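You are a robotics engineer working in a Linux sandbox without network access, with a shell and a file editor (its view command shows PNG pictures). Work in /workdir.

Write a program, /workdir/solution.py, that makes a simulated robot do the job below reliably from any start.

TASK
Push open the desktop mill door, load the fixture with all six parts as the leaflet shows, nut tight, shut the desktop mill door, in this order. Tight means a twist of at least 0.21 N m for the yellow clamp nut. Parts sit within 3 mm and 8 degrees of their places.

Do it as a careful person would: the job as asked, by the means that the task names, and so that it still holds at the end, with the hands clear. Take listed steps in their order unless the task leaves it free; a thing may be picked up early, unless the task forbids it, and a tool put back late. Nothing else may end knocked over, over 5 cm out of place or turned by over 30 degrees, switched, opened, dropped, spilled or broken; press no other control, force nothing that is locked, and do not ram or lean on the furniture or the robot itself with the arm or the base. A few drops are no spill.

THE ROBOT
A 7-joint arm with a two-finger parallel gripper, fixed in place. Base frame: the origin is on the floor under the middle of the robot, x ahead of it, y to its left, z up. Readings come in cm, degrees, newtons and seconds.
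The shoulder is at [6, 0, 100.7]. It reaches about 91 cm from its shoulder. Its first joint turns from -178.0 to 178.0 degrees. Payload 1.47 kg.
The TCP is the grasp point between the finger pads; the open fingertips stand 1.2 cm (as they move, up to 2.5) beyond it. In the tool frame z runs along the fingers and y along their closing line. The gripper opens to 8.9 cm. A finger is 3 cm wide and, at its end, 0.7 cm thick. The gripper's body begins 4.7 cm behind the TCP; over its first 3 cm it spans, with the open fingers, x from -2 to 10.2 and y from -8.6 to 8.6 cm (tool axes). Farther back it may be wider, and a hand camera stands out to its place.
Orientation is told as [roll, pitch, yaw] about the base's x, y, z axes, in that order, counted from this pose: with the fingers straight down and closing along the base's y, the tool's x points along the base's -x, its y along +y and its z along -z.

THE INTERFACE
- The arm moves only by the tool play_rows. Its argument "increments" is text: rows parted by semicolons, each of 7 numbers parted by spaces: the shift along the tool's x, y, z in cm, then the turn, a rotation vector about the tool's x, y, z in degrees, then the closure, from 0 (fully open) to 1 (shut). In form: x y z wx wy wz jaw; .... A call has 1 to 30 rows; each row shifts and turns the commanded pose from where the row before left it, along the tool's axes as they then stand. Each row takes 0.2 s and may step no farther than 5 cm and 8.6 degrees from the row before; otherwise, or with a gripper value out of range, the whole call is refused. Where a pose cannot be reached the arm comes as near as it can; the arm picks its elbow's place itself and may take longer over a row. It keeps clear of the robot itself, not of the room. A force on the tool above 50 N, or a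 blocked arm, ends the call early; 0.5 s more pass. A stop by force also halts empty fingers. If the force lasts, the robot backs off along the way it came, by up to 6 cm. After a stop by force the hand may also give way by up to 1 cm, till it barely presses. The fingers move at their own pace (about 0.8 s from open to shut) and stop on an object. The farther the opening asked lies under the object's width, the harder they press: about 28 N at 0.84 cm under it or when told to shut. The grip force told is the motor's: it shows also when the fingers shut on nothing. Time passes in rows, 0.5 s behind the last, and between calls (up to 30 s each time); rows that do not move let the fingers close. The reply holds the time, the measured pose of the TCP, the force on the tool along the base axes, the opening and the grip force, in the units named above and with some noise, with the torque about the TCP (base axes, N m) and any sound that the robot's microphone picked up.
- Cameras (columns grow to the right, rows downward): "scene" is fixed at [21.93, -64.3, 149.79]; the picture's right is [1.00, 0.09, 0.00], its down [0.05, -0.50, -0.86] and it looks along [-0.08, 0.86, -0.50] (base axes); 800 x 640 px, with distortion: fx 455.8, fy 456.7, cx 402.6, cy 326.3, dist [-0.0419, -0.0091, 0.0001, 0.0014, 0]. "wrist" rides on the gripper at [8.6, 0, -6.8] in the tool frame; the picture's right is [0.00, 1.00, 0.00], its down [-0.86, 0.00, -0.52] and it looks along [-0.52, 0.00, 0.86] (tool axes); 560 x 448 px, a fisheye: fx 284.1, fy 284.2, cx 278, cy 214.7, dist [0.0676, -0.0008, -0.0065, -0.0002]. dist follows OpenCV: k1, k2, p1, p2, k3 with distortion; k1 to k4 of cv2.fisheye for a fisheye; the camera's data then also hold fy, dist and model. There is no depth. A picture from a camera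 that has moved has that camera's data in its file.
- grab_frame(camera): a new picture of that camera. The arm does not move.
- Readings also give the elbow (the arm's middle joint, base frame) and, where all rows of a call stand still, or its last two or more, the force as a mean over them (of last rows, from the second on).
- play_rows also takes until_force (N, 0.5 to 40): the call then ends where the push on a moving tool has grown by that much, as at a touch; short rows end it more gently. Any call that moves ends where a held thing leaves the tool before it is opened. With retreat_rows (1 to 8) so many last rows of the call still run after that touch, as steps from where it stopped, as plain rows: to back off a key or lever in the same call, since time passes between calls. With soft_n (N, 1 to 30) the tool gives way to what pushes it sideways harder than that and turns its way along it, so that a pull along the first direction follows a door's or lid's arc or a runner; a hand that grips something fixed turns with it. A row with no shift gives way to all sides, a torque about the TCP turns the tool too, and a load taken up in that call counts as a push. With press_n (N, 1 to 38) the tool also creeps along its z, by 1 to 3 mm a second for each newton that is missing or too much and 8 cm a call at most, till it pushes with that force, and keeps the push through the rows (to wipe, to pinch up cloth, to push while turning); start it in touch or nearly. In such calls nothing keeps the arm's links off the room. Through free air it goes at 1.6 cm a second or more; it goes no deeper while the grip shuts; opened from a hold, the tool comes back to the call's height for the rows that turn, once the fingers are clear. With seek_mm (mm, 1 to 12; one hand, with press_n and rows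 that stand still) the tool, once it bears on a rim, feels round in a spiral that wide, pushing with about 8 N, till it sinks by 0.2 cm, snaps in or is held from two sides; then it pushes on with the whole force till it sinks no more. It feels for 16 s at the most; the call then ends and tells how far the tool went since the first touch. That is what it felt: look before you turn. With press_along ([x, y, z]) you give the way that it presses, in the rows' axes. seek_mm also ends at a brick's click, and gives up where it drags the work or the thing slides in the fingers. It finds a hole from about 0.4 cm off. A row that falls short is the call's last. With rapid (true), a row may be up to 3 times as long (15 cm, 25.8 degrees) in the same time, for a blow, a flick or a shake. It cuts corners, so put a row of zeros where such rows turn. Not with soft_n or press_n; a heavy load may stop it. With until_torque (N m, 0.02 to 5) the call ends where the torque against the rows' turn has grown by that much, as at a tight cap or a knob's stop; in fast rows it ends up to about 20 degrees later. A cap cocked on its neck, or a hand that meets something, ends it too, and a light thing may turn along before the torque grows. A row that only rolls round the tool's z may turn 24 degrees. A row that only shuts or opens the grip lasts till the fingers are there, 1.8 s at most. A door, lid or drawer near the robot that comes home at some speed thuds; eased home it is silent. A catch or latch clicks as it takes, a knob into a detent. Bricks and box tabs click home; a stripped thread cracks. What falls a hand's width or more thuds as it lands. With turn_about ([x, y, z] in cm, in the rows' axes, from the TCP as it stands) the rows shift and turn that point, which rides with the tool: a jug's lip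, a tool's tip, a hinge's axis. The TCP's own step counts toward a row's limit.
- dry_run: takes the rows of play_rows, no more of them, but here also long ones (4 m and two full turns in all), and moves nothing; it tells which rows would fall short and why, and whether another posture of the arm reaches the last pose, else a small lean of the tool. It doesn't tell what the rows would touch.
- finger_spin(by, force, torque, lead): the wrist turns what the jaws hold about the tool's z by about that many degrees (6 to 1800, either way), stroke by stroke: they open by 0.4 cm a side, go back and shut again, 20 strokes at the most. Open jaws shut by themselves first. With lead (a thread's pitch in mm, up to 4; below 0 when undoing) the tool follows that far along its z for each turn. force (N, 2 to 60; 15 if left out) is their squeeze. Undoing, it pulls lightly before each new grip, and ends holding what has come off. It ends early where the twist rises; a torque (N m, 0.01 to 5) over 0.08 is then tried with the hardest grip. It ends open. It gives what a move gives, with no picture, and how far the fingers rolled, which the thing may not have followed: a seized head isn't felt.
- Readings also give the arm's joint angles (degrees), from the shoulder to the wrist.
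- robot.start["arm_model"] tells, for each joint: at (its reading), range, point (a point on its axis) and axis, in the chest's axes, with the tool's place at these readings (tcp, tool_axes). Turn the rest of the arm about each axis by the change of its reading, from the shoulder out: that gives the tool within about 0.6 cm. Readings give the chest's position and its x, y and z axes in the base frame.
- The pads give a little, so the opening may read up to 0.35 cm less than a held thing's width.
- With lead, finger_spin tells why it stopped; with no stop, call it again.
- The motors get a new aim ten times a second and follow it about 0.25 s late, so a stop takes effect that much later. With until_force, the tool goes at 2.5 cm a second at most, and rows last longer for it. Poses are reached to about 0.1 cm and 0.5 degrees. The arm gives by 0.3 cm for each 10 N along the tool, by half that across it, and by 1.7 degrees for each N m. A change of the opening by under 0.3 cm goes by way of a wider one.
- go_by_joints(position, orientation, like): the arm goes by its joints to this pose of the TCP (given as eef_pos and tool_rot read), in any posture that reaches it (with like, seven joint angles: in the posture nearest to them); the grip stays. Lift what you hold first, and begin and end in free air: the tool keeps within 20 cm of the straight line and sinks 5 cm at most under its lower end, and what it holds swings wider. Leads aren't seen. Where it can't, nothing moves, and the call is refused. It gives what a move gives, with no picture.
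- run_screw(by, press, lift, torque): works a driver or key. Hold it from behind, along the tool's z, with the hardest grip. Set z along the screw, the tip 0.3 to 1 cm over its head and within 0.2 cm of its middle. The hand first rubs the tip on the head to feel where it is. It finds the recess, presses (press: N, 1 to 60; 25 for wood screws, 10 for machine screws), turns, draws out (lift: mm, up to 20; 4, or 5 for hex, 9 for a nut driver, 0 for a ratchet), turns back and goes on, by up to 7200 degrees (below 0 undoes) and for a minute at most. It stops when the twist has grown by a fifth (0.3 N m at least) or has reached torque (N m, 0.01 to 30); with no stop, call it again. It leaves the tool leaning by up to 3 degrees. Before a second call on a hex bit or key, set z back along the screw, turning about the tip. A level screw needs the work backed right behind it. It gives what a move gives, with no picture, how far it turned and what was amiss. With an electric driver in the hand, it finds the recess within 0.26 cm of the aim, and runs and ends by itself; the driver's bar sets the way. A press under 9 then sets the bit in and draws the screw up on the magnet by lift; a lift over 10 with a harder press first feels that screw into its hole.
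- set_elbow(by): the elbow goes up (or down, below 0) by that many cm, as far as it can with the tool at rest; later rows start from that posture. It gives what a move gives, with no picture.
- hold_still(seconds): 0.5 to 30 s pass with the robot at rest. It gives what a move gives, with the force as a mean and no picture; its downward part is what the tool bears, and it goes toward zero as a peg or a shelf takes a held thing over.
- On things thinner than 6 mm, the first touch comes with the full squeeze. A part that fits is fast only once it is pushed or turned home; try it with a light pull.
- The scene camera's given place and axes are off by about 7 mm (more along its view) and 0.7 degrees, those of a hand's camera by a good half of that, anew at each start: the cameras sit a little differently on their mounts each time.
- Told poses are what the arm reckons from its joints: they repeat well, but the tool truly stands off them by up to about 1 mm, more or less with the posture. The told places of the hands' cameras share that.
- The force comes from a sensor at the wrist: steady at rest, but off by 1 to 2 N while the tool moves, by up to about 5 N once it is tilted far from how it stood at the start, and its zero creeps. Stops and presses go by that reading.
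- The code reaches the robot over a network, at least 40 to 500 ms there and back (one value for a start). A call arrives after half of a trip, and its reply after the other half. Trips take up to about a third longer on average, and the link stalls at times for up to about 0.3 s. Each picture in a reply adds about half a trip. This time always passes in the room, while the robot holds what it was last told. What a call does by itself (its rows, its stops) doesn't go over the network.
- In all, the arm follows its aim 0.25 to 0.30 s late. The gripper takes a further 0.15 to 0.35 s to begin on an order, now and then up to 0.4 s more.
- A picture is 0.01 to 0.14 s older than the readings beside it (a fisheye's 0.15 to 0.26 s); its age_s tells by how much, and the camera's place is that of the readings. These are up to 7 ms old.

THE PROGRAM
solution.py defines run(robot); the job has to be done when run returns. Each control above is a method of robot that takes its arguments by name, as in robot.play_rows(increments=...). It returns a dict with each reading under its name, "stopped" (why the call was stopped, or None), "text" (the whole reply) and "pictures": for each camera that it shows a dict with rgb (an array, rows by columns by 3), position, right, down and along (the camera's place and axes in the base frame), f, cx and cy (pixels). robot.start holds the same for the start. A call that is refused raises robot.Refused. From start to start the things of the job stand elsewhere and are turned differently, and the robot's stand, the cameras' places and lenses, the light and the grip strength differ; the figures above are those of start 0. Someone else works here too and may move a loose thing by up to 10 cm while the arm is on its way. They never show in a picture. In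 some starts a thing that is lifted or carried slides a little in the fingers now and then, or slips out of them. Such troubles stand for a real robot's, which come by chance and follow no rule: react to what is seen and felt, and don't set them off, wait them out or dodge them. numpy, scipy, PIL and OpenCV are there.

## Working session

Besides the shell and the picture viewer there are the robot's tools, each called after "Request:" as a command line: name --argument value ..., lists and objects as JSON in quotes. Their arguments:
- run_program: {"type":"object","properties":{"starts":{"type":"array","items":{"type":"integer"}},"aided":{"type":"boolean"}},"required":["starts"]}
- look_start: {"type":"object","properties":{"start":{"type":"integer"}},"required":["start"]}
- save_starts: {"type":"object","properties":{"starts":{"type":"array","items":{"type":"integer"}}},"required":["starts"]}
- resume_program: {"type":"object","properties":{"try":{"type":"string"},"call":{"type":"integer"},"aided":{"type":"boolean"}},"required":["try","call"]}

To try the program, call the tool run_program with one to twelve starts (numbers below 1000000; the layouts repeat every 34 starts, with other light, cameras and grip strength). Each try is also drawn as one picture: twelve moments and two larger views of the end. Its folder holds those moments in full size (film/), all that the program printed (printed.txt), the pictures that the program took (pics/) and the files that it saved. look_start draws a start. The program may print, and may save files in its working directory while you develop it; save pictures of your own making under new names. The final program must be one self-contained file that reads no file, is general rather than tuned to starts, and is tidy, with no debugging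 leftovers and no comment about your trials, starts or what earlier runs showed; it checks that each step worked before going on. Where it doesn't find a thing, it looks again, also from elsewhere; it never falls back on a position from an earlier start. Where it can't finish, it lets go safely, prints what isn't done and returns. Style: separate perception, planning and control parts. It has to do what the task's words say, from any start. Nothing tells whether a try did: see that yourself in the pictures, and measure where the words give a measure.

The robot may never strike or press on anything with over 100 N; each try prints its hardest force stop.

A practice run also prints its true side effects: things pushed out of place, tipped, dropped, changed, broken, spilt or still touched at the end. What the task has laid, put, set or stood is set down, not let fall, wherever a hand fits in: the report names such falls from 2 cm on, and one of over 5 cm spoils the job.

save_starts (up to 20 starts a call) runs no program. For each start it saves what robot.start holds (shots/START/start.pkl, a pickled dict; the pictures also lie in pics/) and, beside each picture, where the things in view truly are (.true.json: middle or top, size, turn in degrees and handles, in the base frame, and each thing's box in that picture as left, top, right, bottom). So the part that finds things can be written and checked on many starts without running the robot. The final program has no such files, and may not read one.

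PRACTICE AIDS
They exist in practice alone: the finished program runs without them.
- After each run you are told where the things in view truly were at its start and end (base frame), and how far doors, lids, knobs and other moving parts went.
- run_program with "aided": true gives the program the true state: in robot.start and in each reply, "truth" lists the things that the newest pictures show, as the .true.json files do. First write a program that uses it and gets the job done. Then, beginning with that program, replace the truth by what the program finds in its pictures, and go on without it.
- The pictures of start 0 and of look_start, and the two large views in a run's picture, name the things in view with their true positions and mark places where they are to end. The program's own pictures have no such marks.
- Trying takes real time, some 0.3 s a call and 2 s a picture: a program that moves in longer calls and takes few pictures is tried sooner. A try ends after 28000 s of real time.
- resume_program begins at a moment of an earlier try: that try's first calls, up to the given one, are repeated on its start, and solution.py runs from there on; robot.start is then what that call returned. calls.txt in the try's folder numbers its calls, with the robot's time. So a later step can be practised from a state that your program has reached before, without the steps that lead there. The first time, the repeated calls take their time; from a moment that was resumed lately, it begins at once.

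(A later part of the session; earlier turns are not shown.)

```bash
cd /workdir && cmp solution.py dev/solution_final_v1.py && echo same && ls runs/022_start205 runs/022_start205/pics | head -80 && for s in 201 205 207 208; do echo == $s; cat runs/022_start$s/printed.txt; done; sed -n 1,12p runs/022_start205/calls.txt | cut -c1-220
```

```text
same
runs/022_start205:
calls.txt
film
film.png
pics
printed.txt
solution.py

runs/022_start205/pics:
000_scene.json
000_scene.png
000_wrist.json
000_wrist.png
001_wrist.json
001_wrist.png
002_scene.json
002_scene.png
004_wrist.json
004_wrist.png
009_wrist.json
009_wrist.png
012_wrist.json
012_wrist.png
016_wrist.json
016_wrist.png
018_wrist.json
018_wrist.png
022_wrist.json
022_wrist.png
027_wrist.json
027_wrist.png
049_wrist.json
049_wrist.png
053_wrist.json
053_wrist.png
057_wrist.json
057_wrist.png
070_wrist.json
070_wrist.png
090_wrist.json
090_wrist.png
098_wrist.json
098_wrist.png
106_wrist.json
106_wrist.png
122_wrist.json
122_wrist.png
129_wrist.json
129_wrist.png
139_wrist.json
139_wrist.png
159_wrist.json
159_wrist.png
169_wrist.json
169_wrist.png
172_wrist.json
172_wrist.png
179_wrist.json
179_wrist.png
189_wrist.json
189_wrist.png
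192_wrist.json
192_wrist.png
196_wrist.json
196_wrist.png
214_wrist.json
214_wrist.png
223_wrist.json
223_wrist.png
226_wrist.json
226_wrist.png
233_wrist.json
233_wrist.png
247_wrist.json
247_wrist.png
254_wrist.json
254_wrist.png
261_wrist.json
261_wrist.png
275_wrist.json
== 201
Trouble: the clamp nut is not where it was
Done: the fixture is loaded, the nut is tight and the door is shut.
== 205
Trouble: the fingers did not get the brass blank
Done: the fixture is loaded, the nut is tight and the door is shut.
== 207
Trouble: the fingers met something on their way down
Done: the fixture is loaded, the nut is tight and the door is shut.
== 208
Trouble: the fingers did not get the clamp bar
Done: the fixture is loaded, the nut is tight and the door is shut.
1 0.2 s grab_frame
2 0.6 s grab_frame
3 2.0 s hold_still
4 2.3 s grab_frame
5 4.1 s play_rows
6 6.1 s play_rows
7 7.4 s hold_still
8 7.6 s grab_frame
9 9.4 s play_rows
10 10.7 s hold_still
11 10.9 s grab_frame
12 12.7 s play_rows
```

View /workdir/runs/022_start205/film.png

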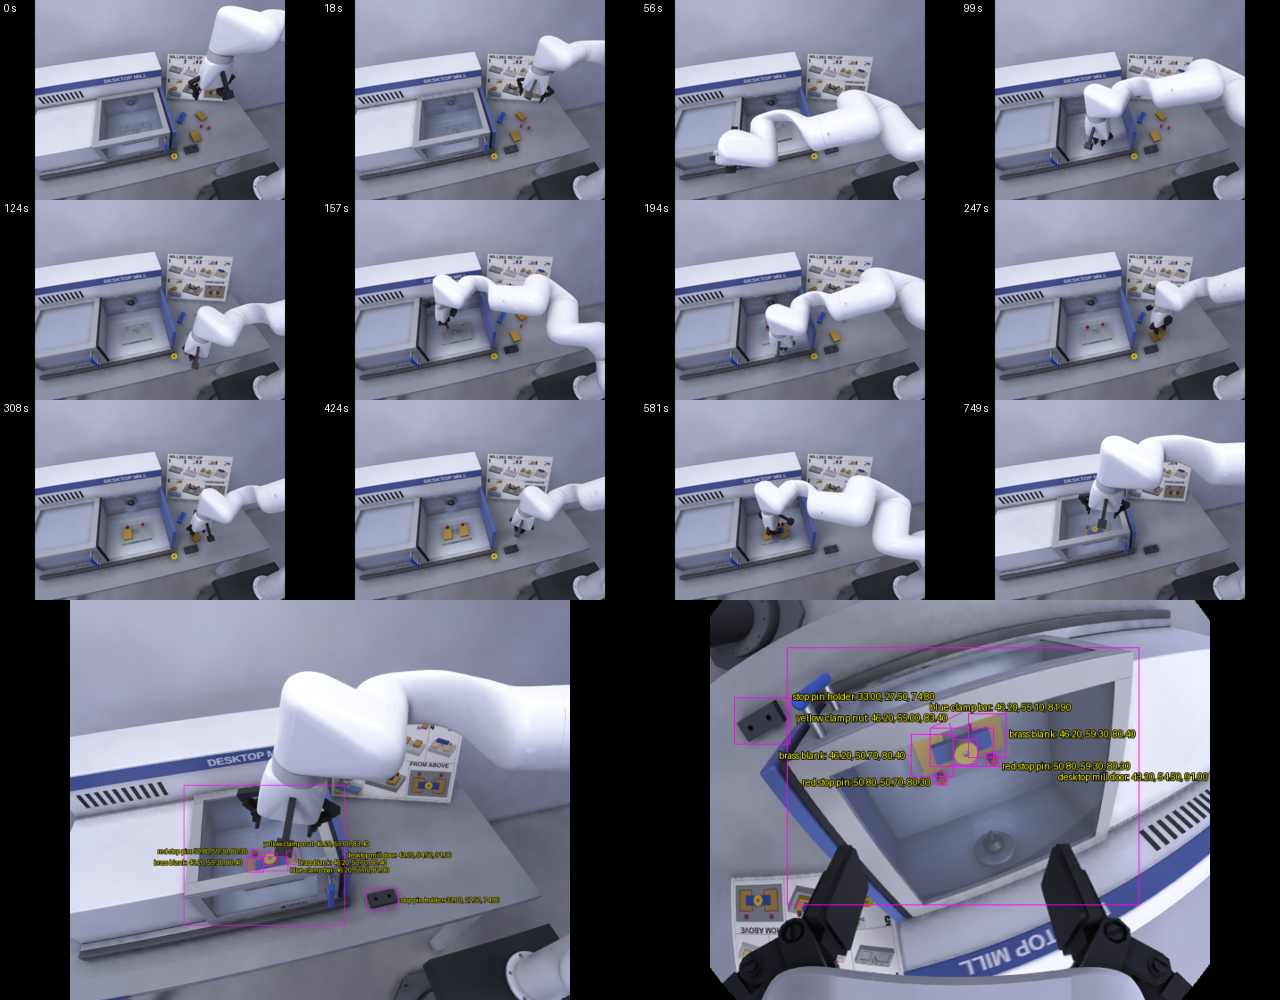

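```bash
cd /workdir && for s in 201 205 207 208; do echo == $s; ls runs/022_start$s/pics | grep wrist.png | sed 's/_wrist.png//' | tr '\n' ' '; echo; done
python - <<'E'
import glob,cv2,numpy as np
for s in (205,207,208,201):
    fs=sorted(glob.glob(f'/workdir/runs/022_start{s}/pics/*_wrist.png'))[6:]
    ims=[]
    for f in fs:
        im=cv2.resize(cv2.imread(f),(240,192),interpolation=cv2.INTER_AREA)
        cv2.putText(im,f.split('/')[-1][:3],(4,16),0,0.55,(0,255,0),2)
        ims.append(im)
    while len(ims)%7: ims.append(ims[0]*0)
    cv2.imwrite(f'/workdir/dev/sheet_{s}.png',np.vstack([np.hstack(ims[i:i+7]) for i in range(0,len(ims),7)]))
E
```

```text
== 201
000 001 004 011 014 018 020 025 030 050 057 060 068 083 091 100 121 129 138 152 162 166 177 199 209 213 221 238 245 252 256 260 268 281 287 306 310 326 329 
== 205
000 001 004 009 012 016 018 022 027 049 053 057 070 090 098 106 122 129 139 159 169 172 179 189 192 196 214 223 226 233 247 254 261 275 282 299 303 319 322 
== 207
000 001 004 010 014 017 019 023 028 045 050 054 062 078 085 094 107 116 128 145 154 157 165 173 176 181 198 207 210 217 234 240 250 261 267 285 288 302 305 
== 208
000 001 004 010 014 017 020 023 028 043 048 052 060 078 086 094 108 116 124 140 149 153 160 178 187 190 197 207 210 214 231 238 246 262 268 286 289 302 305 
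```

View /workdir/dev/sheet_205.png

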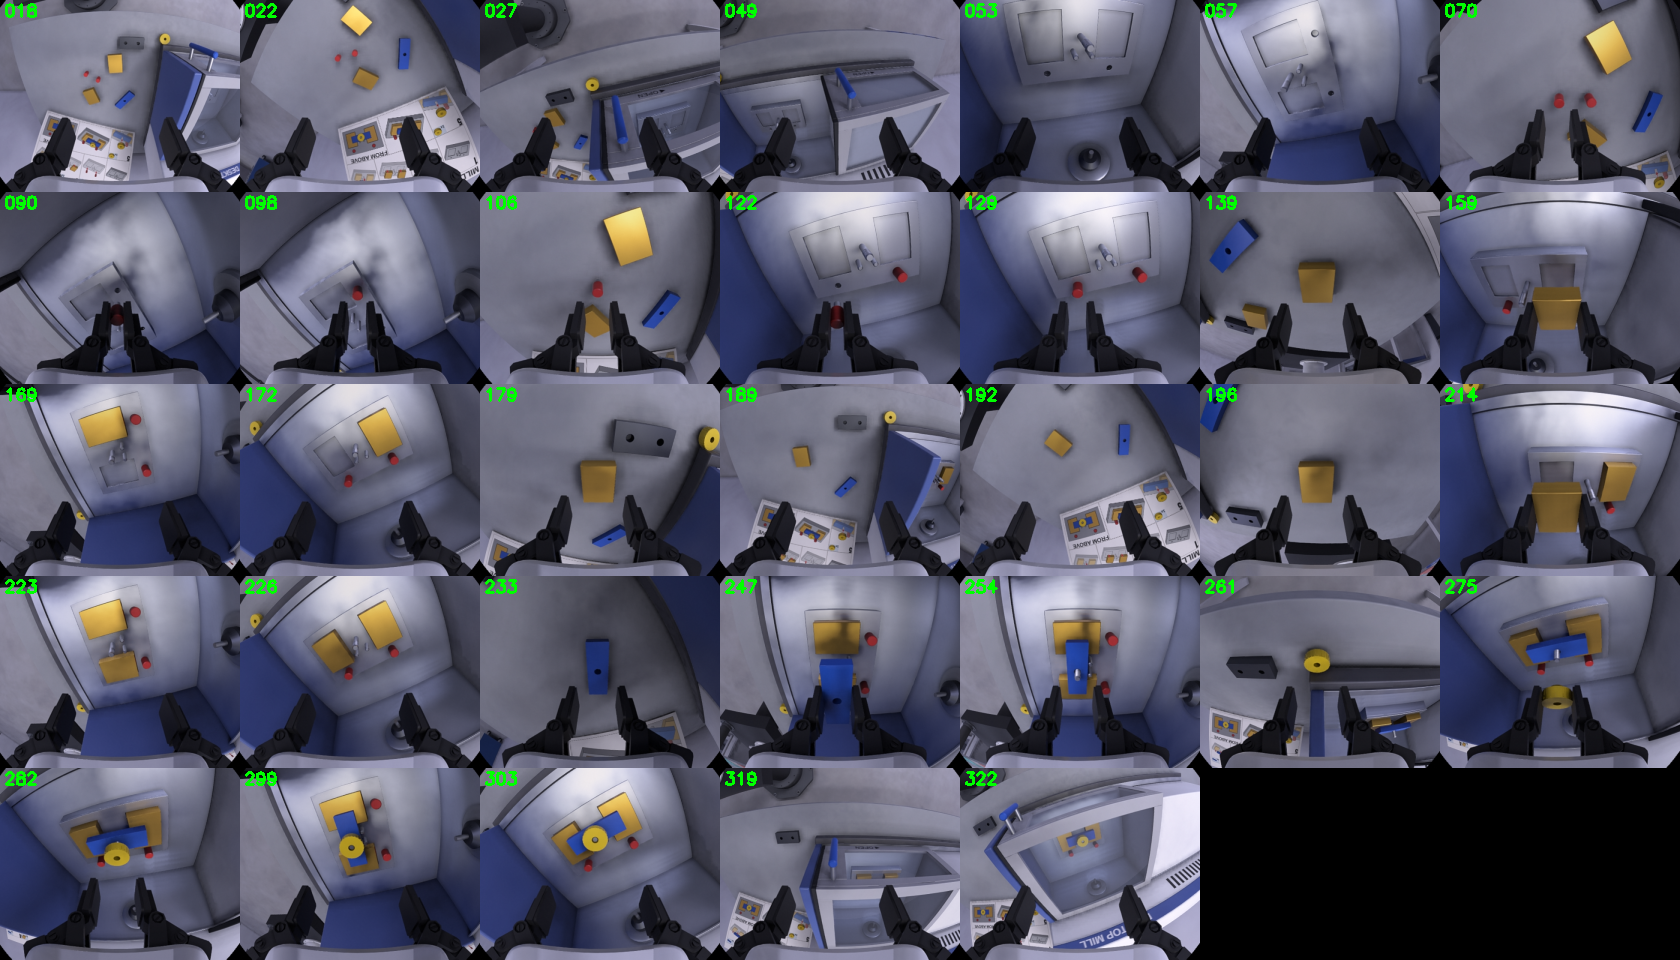

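View /workdir/dev/sheet_207.png

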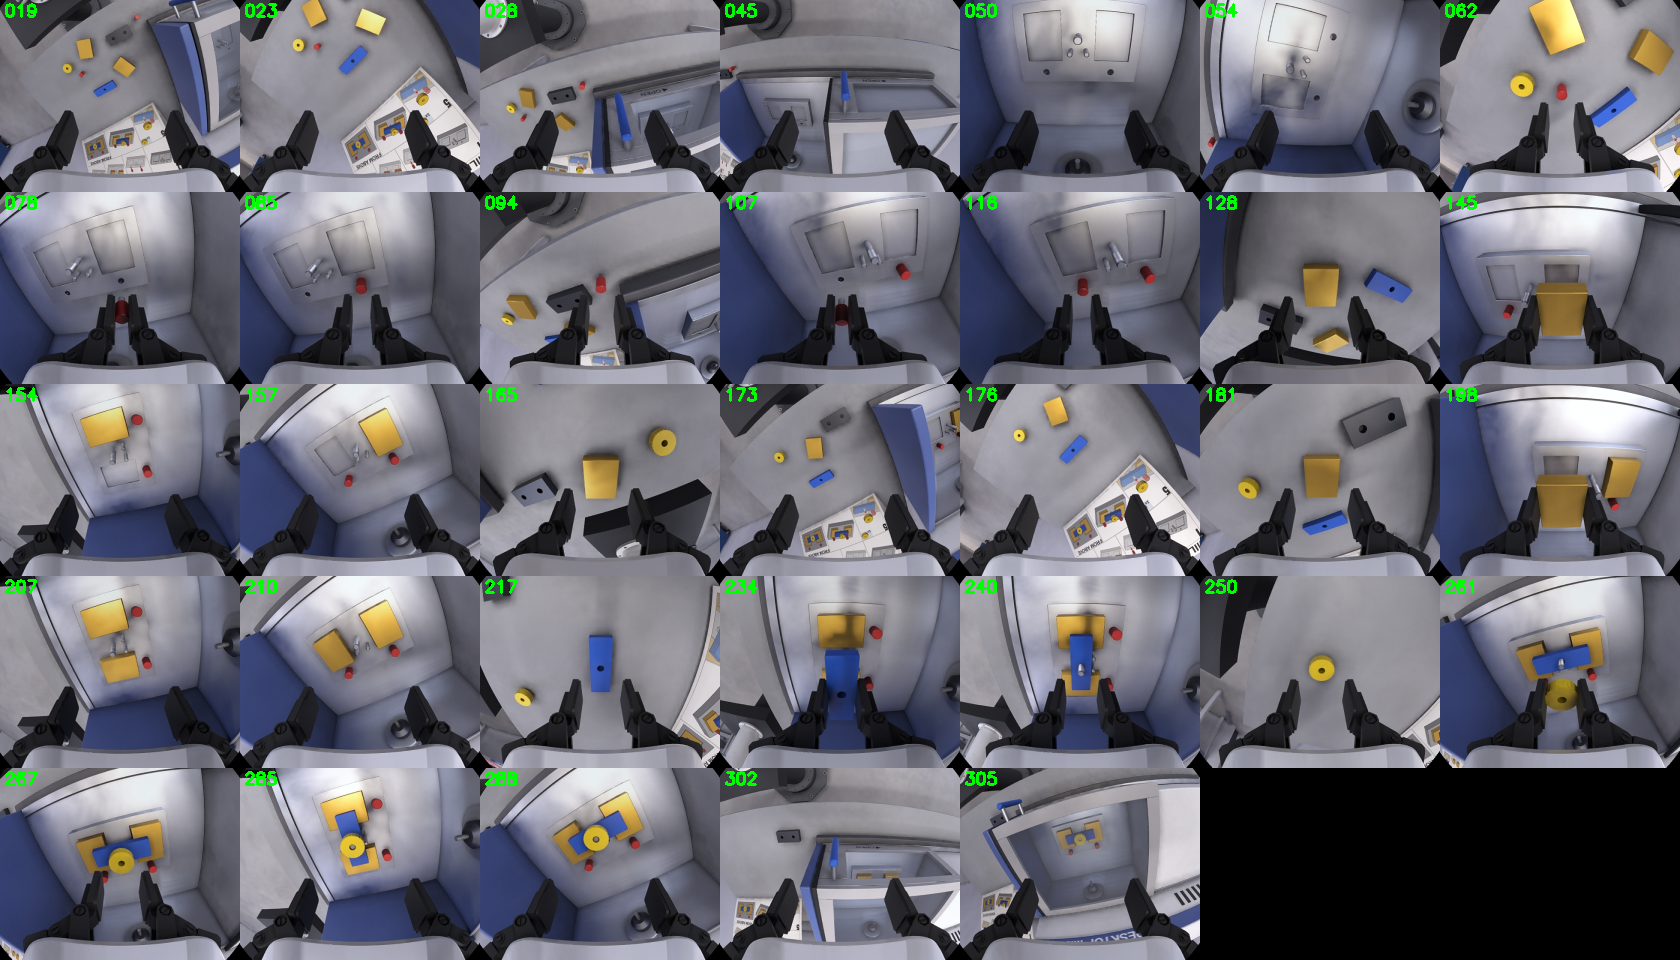

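View /workdir/dev/sheet_208.png

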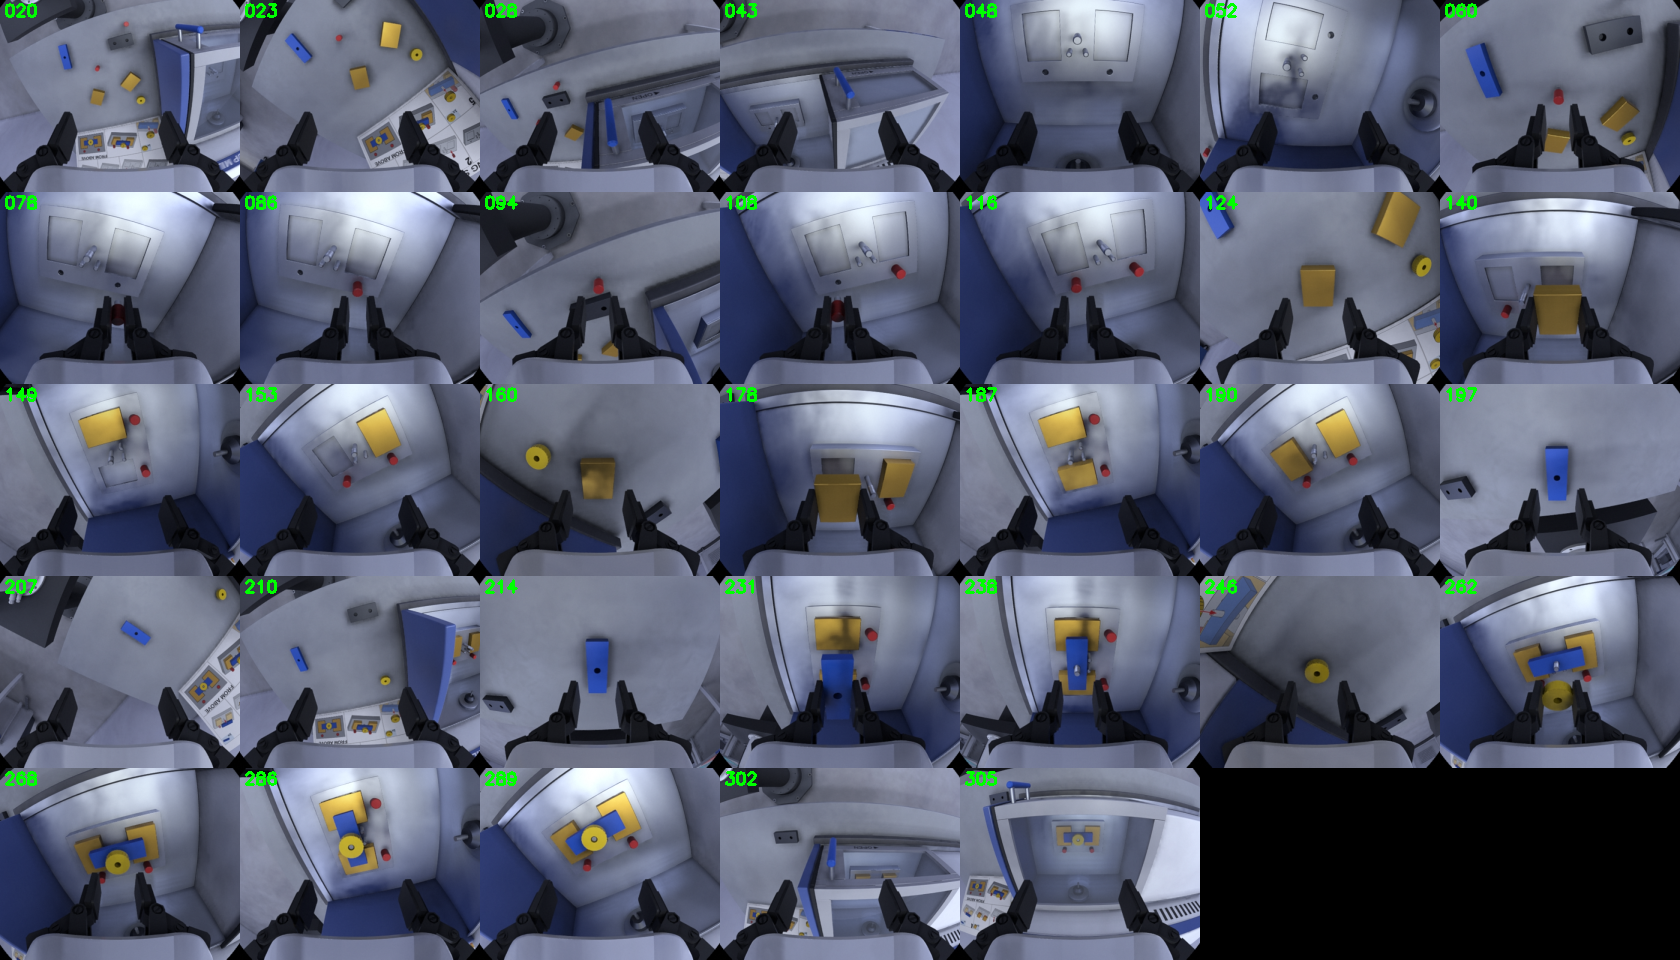

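Request:
run_program --starts '[212,213,214,215,216,217,218,219,220,221,222,223]'

```text
start 212: the program ran to its end; ended at 687 s after 254 calls; force stops 0; side effects: none; picture: runs/023_start212/film.png
truly, at the start (base frame, cm): desktop mill door middle [53.2, 44.5, 91.0], slid to 0.0 (shut 0.0, open 31.0); red stop pin middle [46.3, -1.6, 75.6], turned 58.0 degrees; red stop pin middle [48.9, 14.3, 75.6], turned -133.0 degrees; brass blank middle [57.9, 9.4, 74.9], turned 25.0 degrees; brass blank middle [38.9, 37.3, 74.9], turned 34.0 degrees; blue clamp bar middle [53.0, 22.9, 74.6], turned 27.0 degrees; yellow clamp nut middle [40.0, 1.5, 74.9], turned -37.0 degrees
truly, at the end (base frame, cm): desktop mill door middle [53.2, 44.5, 91.0], slid to -0.0 (shut 0.0, open 31.0); red stop pin middle [60.8, 40.7, 80.3], turned 86.0 degrees; red stop pin middle [60.8, 49.3, 80.3], turned 137.0 degrees; brass blank middle [56.2, 49.3, 80.4], turned 90.0 degrees; brass blank middle [56.2, 40.7, 80.4], turned 90.0 degrees; blue clamp bar middle [56.1, 44.9, 81.9], turned -91.0 degrees; yellow clamp nut middle [56.2, 45.0, 83.4], turned -49.0 degrees; stop pin holder middle [43.0, 17.5, 74.8], turned -90.0 degrees
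truly, parts that move: desktop mill door slides from 0 (shut) to 310 (open) mm: 0 at the start, 0 to 310 on the way, -0 at the end
Done: the fixture is loaded, the nut is tight and the door is shut.

start 213: the program ran to its end; ended at 801 s after 268 calls; force stops 0; side effects: none; picture: runs/023_start213/film.png
truly, at the start (base frame, cm): desktop mill door middle [43.2, 44.5, 91.0], slid to 0.0 (shut 0.0, open 31.0); red stop pin middle [40.6, 20.5, 75.6], turned -160.0 degrees; red stop pin middle [61.5, 7.6, 75.6], turned 55.0 degrees; brass blank middle [43.8, -6.2, 74.9], turned -94.0 degrees; brass blank middle [44.3, 7.3, 74.9], turned 24.0 degrees; blue clamp bar middle [49.2, 17.6, 74.6], turned -163.0 degrees; yellow clamp nut middle [35.5, 5.7, 74.9], turned 155.0 degrees; stop pin holder middle [33.0, 17.5, 74.8], turned -90.0 degrees
truly, at the end (base frame, cm): desktop mill door middle [43.2, 44.5, 91.0], slid to -0.0 (shut 0.0, open 31.0); red stop pin middle [50.8, 40.7, 80.3], turned 59.0 degrees; red stop pin middle [50.8, 49.3, 80.3], turned 68.0 degrees; brass blank middle [46.2, 40.7, 80.4], turned 90.0 degrees; brass blank middle [46.2, 49.3, 80.4], turned 90.0 degrees; blue clamp bar middle [46.1, 45.1, 81.9], turned -91.0 degrees; yellow clamp nut middle [46.2, 45.0, 83.4], turned 139.0 degrees
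truly, parts that move: desktop mill door slides from 0 (shut) to 310 (open) mm: 0 at the start, 0 to 310 on the way, -0 at the end
Done: the fixture is loaded, the nut is tight and the door is shut.

start 214: the program ran to its end; ended at 795 s after 277 calls; force stops 0; side effects: none; picture: runs/023_start214/film.png
truly, at the start (base frame, cm): desktop mill door middle [43.2, 49.5, 91.0], slid to 0.0 (shut 0.0, open 31.0); red stop pin middle [50.7, 21.4, 75.6], turned 43.0 degrees; red stop pin middle [43.6, 12.2, 75.6], turned -172.0 degrees; brass blank middle [27.5, 35.6, 74.9], turned -125.0 degrees; brass blank middle [43.2, 25.6, 74.9], turned 97.0 degrees; blue clamp bar middle [42.2, 0.6, 74.6], turned 164.0 degrees; yellow clamp nut middle [49.5, 11.4, 74.9], turned 97.0 degrees; stop pin holder middle [33.0, 22.5, 74.8], turned -90.0 degrees
truly, at the end (base frame, cm): desktop mill door middle [43.2, 49.5, 91.0], slid to -0.0 (shut 0.0, open 31.0); red stop pin middle [50.8, 54.3, 80.3], turned 72.0 degrees; red stop pin middle [50.8, 45.7, 80.3], turned -166.0 degrees; brass blank middle [46.2, 54.3, 80.4], turned -90.0 degrees; brass blank middle [46.2, 45.7, 80.4], turned -90.0 degrees; blue clamp bar middle [46.2, 50.1, 81.9], turned -90.0 degrees; yellow clamp nut middle [46.2, 50.0, 83.4], turned 76.0 degrees; stop pin holder middle [33.0, 22.5, 74.8], turned -90.0 degrees
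truly, parts that move: desktop mill door slides from 0 (shut) to 310 (open) mm: 0 at the start, 0 to 310 on the way, -0 at the end
Trouble: the fingers did not get the brass blank
Done: the fixture is loaded, the nut is tight and the door is shut.

start 215: the program ran to its end; ended at 755 s after 281 calls; force stops 0; side effects: none; picture: runs/023_start215/film.png
truly, at the start (base frame, cm): desktop mill door middle [49.5, -38.2, 91.0], slid to 0.0 (shut 0.0, open 31.0); red stop pin middle [25.9, -43.7, 75.6], turned 100.0 degrees; red stop pin middle [27.5, -53.4, 75.6], turned -81.0 degrees; brass blank middle [5.9, -41.1, 74.9], turned 139.0 degrees; brass blank middle [15.3, -34.5, 74.9], turned -72.0 degrees; blue clamp bar middle [25.8, -36.1, 74.6], turned 62.0 degrees; yellow clamp nut middle [14.7, -42.2, 74.9], turned 104.0 degrees; stop pin holder middle [22.5, -28.0, 74.8], turned 180.0 degrees
truly, at the end (base frame, cm): desktop mill door middle [49.5, -38.2, 91.0], slid to -0.0 (shut 0.0, open 31.0); red stop pin middle [54.3, -45.8, 80.3], turned -11.0 degrees; red stop pin middle [45.7, -45.8, 80.3], turned -148.0 degrees; brass blank middle [54.4, -41.2, 80.4], turned 180.0 degrees; brass blank middle [45.8, -41.2, 80.4], turned 0.0 degrees; blue clamp bar middle [50.0, -41.1, 81.9], turned 0.0 degrees; yellow clamp nut middle [50.0, -41.2, 83.4], turned 77.0 degrees
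truly, parts that move: desktop mill door slides from 0 (shut) to 310 (open) mm: 0 at the start, 0 to 310 on the way, -0 at the end
Trouble: the fingers met something on their way down
Done: the fixture is loaded, the nut is tight and the door is shut.

start 216: the program ran to its end; ended at 864 s after 310 calls; force stops 0; side effects: none; picture: runs/023_start216/film.png
truly, at the start (base frame, cm): desktop mill door middle [38.2, 54.5, 91.0], slid to 0.0 (shut 0.0, open 31.0); red stop pin middle [45.7, 22.7, 75.6], turned 48.0 degrees; red stop pin middle [36.2, 16.7, 75.6], turned -70.0 degrees; brass blank middle [43.6, 33.1, 74.9], turned 94.0 degrees; brass blank middle [35.8, 25.1, 74.9], turned 154.0 degrees; blue clamp bar middle [38.0, 11.2, 74.6], turned 11.0 degrees; yellow clamp nut middle [50.9, 21.1, 74.9], turned 22.0 degrees; stop pin holder middle [28.0, 27.5, 74.8], turned -90.0 degrees
truly, at the end (base frame, cm): desktop mill door middle [38.2, 54.5, 91.0], slid to -0.0 (shut 0.0, open 31.0); red stop pin middle [45.8, 59.3, 80.3], turned 79.0 degrees; red stop pin middle [45.8, 50.7, 80.3], turned -69.0 degrees; brass blank middle [41.1, 50.7, 80.4], turned -90.0 degrees; brass blank middle [41.2, 59.3, 80.4], turned -90.0 degrees; blue clamp bar middle [41.2, 55.1, 81.9], turned 90.0 degrees; yellow clamp nut middle [41.2, 55.0, 83.4], turned -5.0 degrees; stop pin holder middle [27.8, 27.7, 74.8], turned -90.0 degrees
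truly, parts that move: desktop mill door slides from 0 (shut) to 310 (open) mm: 0 at the start, 0 to 310 on the way, -0 at the end
Trouble: the brass blank is not where it was
Trouble: the brass blank has left the fingers
Done: the fixture is loaded, the nut is tight and the door is shut.

start 217: the program ran to its end; ended at 720 s after 263 calls; force stops 0; side effects: none; picture: runs/023_start217/film.png
truly, at the start (base frame, cm): desktop mill door middle [20.3, 55.0, 91.0], slid to 0.0 (shut 0.0, open 31.0); red stop pin middle [47.6, 38.1, 75.6], turned 41.0 degrees; red stop pin middle [22.4, 33.4, 75.6], turned 9.0 degrees; brass blank middle [50.4, 30.1, 74.9], turned -108.0 degrees; brass blank middle [39.4, 38.9, 74.9], turned 177.0 degrees; blue clamp bar middle [56.3, 36.1, 74.6], turned 170.0 degrees; yellow clamp nut middle [40.9, 25.4, 74.9], turned 5.0 degrees; stop pin holder middle [32.2, 28.6, 74.8], turned -45.0 degrees
truly, at the end (base frame, cm): desktop mill door middle [20.3, 55.0, 91.0], slid to -0.0 (shut 0.0, open 31.0); red stop pin middle [22.3, 63.7, 80.3], turned 67.0 degrees; red stop pin middle [28.4, 57.6, 80.3], turned 50.0 degrees; brass blank middle [19.0, 60.5, 80.4], turned -45.0 degrees; brass blank middle [25.1, 54.4, 80.4], turned 135.0 degrees; blue clamp bar middle [22.0, 57.4, 81.9], turned 135.0 degrees; yellow clamp nut middle [22.1, 57.4, 83.4], turned -3.0 degrees
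truly, parts that move: desktop mill door slides from 0 (shut) to 310 (open) mm: 0 at the start, 0 to 310 on the way, -0 at the end
Trouble: the brass blank is not where it was
Done: the fixture is loaded, the nut is tight and the door is shut.

start 218: the program ran to its end; ended at 708 s after 249 calls; force stops 0; side effects: none; picture: runs/023_start218/film.png
truly, at the start (base frame, cm): desktop mill door middle [38.2, 49.5, 91.0], slid to 0.0 (shut 0.0, open 31.0); red stop pin middle [22.7, 21.9, 75.6], turned 10.0 degrees; red stop pin middle [42.7, 22.3, 75.6], turned 105.0 degrees; brass blank middle [23.7, 35.2, 74.9], turned -42.0 degrees; brass blank middle [50.9, 27.8, 74.9], turned 171.0 degrees; blue clamp bar middle [48.7, 15.8, 74.6], turned -102.0 degrees; yellow clamp nut middle [41.5, 10.3, 74.9], turned 126.0 degrees
truly, at the end (base frame, cm): desktop mill door middle [38.2, 49.5, 91.0], slid to -0.0 (shut 0.0, open 31.0); red stop pin middle [45.8, 45.7, 80.3], turned 8.0 degrees; red stop pin middle [45.8, 54.3, 80.3], turned 101.0 degrees; brass blank middle [41.2, 54.3, 80.4], turned -90.0 degrees; brass blank middle [41.2, 45.8, 80.4], turned 90.0 degrees; blue clamp bar middle [41.2, 50.1, 81.9], turned -90.0 degrees; yellow clamp nut middle [41.2, 50.0, 83.4], turned 99.0 degrees
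truly, parts that move: desktop mill door slides from 0 (shut) to 310 (open) mm: 0 at the start, 0 to 310 on the way, -0 at the end
Done: the fixture is loaded, the nut is tight and the door is shut.

start 219: the program ran to its end; ended at 768 s after 287 calls; force stops 0; side effects: none; picture: runs/023_start219/film.png
truly, at the start (base frame, cm): desktop mill door middle [43.2, 39.5, 91.0], slid to 0.0 (shut 0.0, open 31.0); red stop pin middle [48.9, 12.7, 75.6], turned -82.0 degrees; red stop pin middle [29.4, 2.8, 75.6], turned 41.0 degrees; brass blank middle [40.6, 15.9, 74.9], turned 63.0 degrees; brass blank middle [53.1, -2.4, 74.9], turned 169.0 degrees; blue clamp bar middle [53.8, 11.3, 74.6], turned 88.0 degrees; yellow clamp nut middle [38.8, 8.5, 74.9], turned 51.0 degrees
truly, at the end (base frame, cm): desktop mill door middle [43.2, 39.5, 91.0], slid to -0.0 (shut 0.0, open 31.0); red stop pin middle [50.8, 44.3, 80.3], turned -69.0 degrees; red stop pin middle [50.8, 35.7, 80.3], turned 73.0 degrees; brass blank middle [46.2, 35.8, 80.4], turned -90.0 degrees; brass blank middle [46.2, 44.3, 80.4], turned -90.0 degrees; blue clamp bar middle [46.2, 40.0, 81.9], turned -90.0 degrees; yellow clamp nut middle [46.2, 40.0, 83.4], turned 28.0 degrees; stop pin holder middle [33.0, 12.5, 74.8], turned -90.0 degrees
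truly, parts that move: desktop mill door slides from 0 (shut) to 310 (open) mm: 0 at the start, 0 to 310 on the way, -0 at the end
Done: the fixture is loaded, the nut is tight and the door is shut.

start 220: the program ran to its end; ended at 688 s after 268 calls; force stops 0; side effects: none; picture: runs/023_start220/film.png
truly, at the start (base frame, cm): desktop mill door middle [38.2, 49.5, 91.0], slid to 0.0 (shut 0.0, open 31.0); red stop pin middle [24.4, 32.8, 75.6], turned -141.0 degrees; red stop pin middle [36.1, 22.9, 75.6], turned 37.0 degrees; brass blank middle [35.1, 15.9, 74.9], turned 167.0 degrees; brass blank middle [38.1, 4.7, 74.9], turned -175.0 degrees; blue clamp bar middle [45.3, 26.1, 74.6], turned 10.0 degrees; yellow clamp nut middle [28.1, 8.9, 74.9], turned -129.0 degrees
truly, at the end (base frame, cm): desktop mill door middle [38.2, 49.5, 91.0], slid to -0.0 (shut 0.0, open 31.0); red stop pin middle [45.8, 45.7, 80.3], turned -154.0 degrees; red stop pin middle [45.8, 54.3, 80.3], turned 41.0 degrees; brass blank middle [41.2, 45.7, 80.4], turned -90.0 degrees; brass blank middle [41.2, 54.4, 80.4], turned -90.0 degrees; blue clamp bar middle [41.2, 50.0, 81.9], turned -90.0 degrees; yellow clamp nut middle [41.2, 50.0, 83.4], turned -150.0 degrees
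truly, parts that move: desktop mill door slides from 0 (shut) to 310 (open) mm: 0 at the start, 0 to 310 on the way, -0 at the end
Trouble: the clamp bar has left the fingers
Done: the fixture is loaded, the nut is tight and the door is shut.

start 221: the program ran to its end; ended at 664 s after 244 calls; force stops 0; side effects: none; picture: runs/023_start221/film.png
truly, at the start (base frame, cm): desktop mill door middle [49.5, -43.2, 91.0], slid to 0.0 (shut 0.0, open 31.0); red stop pin middle [28.2, -43.1, 75.6], turned -164.0 degrees; red stop pin middle [36.8, -27.6, 75.6], turned 145.0 degrees; brass blank middle [0.9, -34.2, 74.9], turned 165.0 degrees; brass blank middle [13.0, -42.7, 74.9], turned 138.0 degrees; blue clamp bar middle [21.2, -52.3, 74.6], turned 147.0 degrees; yellow clamp nut middle [11.4, -55.0, 74.9], turned 107.0 degrees; stop pin holder middle [22.5, -33.0, 74.8], turned 180.0 degrees
truly, at the end (base frame, cm): desktop mill door middle [49.5, -43.2, 91.0], slid to -0.0 (shut 0.0, open 31.0); red stop pin middle [45.7, -50.8, 80.3], turned 74.0 degrees; red stop pin middle [54.3, -50.8, 80.3], turned 162.0 degrees; brass blank middle [45.7, -46.2, 80.4], turned 0.0 degrees; brass blank middle [54.3, -46.2, 80.4], turned 180.0 degrees; blue clamp bar middle [50.0, -46.2, 81.9], turned 0.0 degrees; yellow clamp nut middle [50.0, -46.2, 83.4], turned 90.0 degrees
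truly, parts that move: desktop mill door slides from 0 (shut) to 310 (open) mm: 0 at the start, 0 to 310 on the way, -0 at the end
Done: the fixture is loaded, the nut is tight and the door is shut.

start 222: the program ran to its end; ended at 775 s after 268 calls; force stops 0; side effects: none; picture: runs/023_start222/film.png
truly, at the start (base frame, cm): desktop mill door middle [48.2, 39.5, 91.0], slid to 0.0 (shut 0.0, open 31.0); red stop pin middle [65.1, 9.1, 75.6], turned 157.0 degrees; red stop pin middle [46.7, 16.4, 75.6], turned -105.0 degrees; brass blank middle [48.8, 10.7, 74.9], turned -74.0 degrees; brass blank middle [44.1, 0.6, 74.9], turned 177.0 degrees; blue clamp bar middle [47.8, -8.4, 74.6], turned -135.0 degrees; yellow clamp nut middle [38.7, -8.1, 74.9], turned 41.0 degrees; stop pin holder middle [38.0, 12.5, 74.8], turned -90.0 degrees
truly, at the end (base frame, cm): desktop mill door middle [48.2, 39.5, 91.0], slid to -0.0 (shut 0.0, open 31.0); red stop pin middle [55.8, 44.3, 80.3], turned 174.0 degrees; red stop pin middle [55.8, 35.7, 80.3], turned 144.0 degrees; brass blank middle [51.2, 35.7, 80.4], turned 90.0 degrees; brass blank middle [51.2, 44.3, 80.4], turned -90.0 degrees; blue clamp bar middle [51.2, 40.0, 81.9], turned -90.0 degrees; yellow clamp nut middle [51.2, 40.0, 83.4], turned 56.0 degrees
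truly, parts that move: desktop mill door slides from 0 (shut) to 310 (open) mm: 0 at the start, 0 to 310 on the way, -0 at the end
Done: the fixture is loaded, the nut is tight and the door is shut.

start 223: the program ran to its end; ended at 716 s after 276 calls; force stops 0; side effects: none; picture: runs/023_start223/film.png
truly, at the start (base frame, cm): desktop mill door middle [48.2, 39.5, 91.0], slid to 0.0 (shut 0.0, open 31.0); red stop pin middle [33.4, 14.0, 75.6], turned 170.0 degrees; red stop pin middle [43.8, 15.3, 75.6], turned -35.0 degrees; brass blank middle [54.7, 9.4, 74.9], turned 32.0 degrees; brass blank middle [42.2, 1.0, 74.9], turned -43.0 degrees; blue clamp bar middle [58.6, -5.8, 74.6], turned 16.0 degrees; yellow clamp nut middle [54.6, 1.4, 74.9], turned 101.0 degrees; stop pin holder middle [38.0, 12.5, 74.8], turned -90.0 degrees
truly, at the end (base frame, cm): desktop mill door middle [48.2, 39.5, 91.0], slid to -0.0 (shut 0.0, open 31.0); red stop pin middle [55.8, 44.3, 80.3], turned 176.0 degrees; red stop pin middle [55.8, 35.7, 80.3], turned -142.0 degrees; brass blank middle [51.3, 44.4, 80.4], turned 90.0 degrees; brass blank middle [51.2, 35.7, 80.4], turned 90.0 degrees; blue clamp bar middle [51.2, 40.1, 81.9], turned 90.0 degrees; yellow clamp nut middle [51.2, 40.0, 83.4], turned 89.0 degrees
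truly, parts that move: desktop mill door slides from 0 (shut) to 310 (open) mm: 0 at the start, 0 to 310 on the way, -0 at the end
Trouble: the stop pin has left the fingers
Done: the fixture is loaded, the nut is tight and the door is shut.
```

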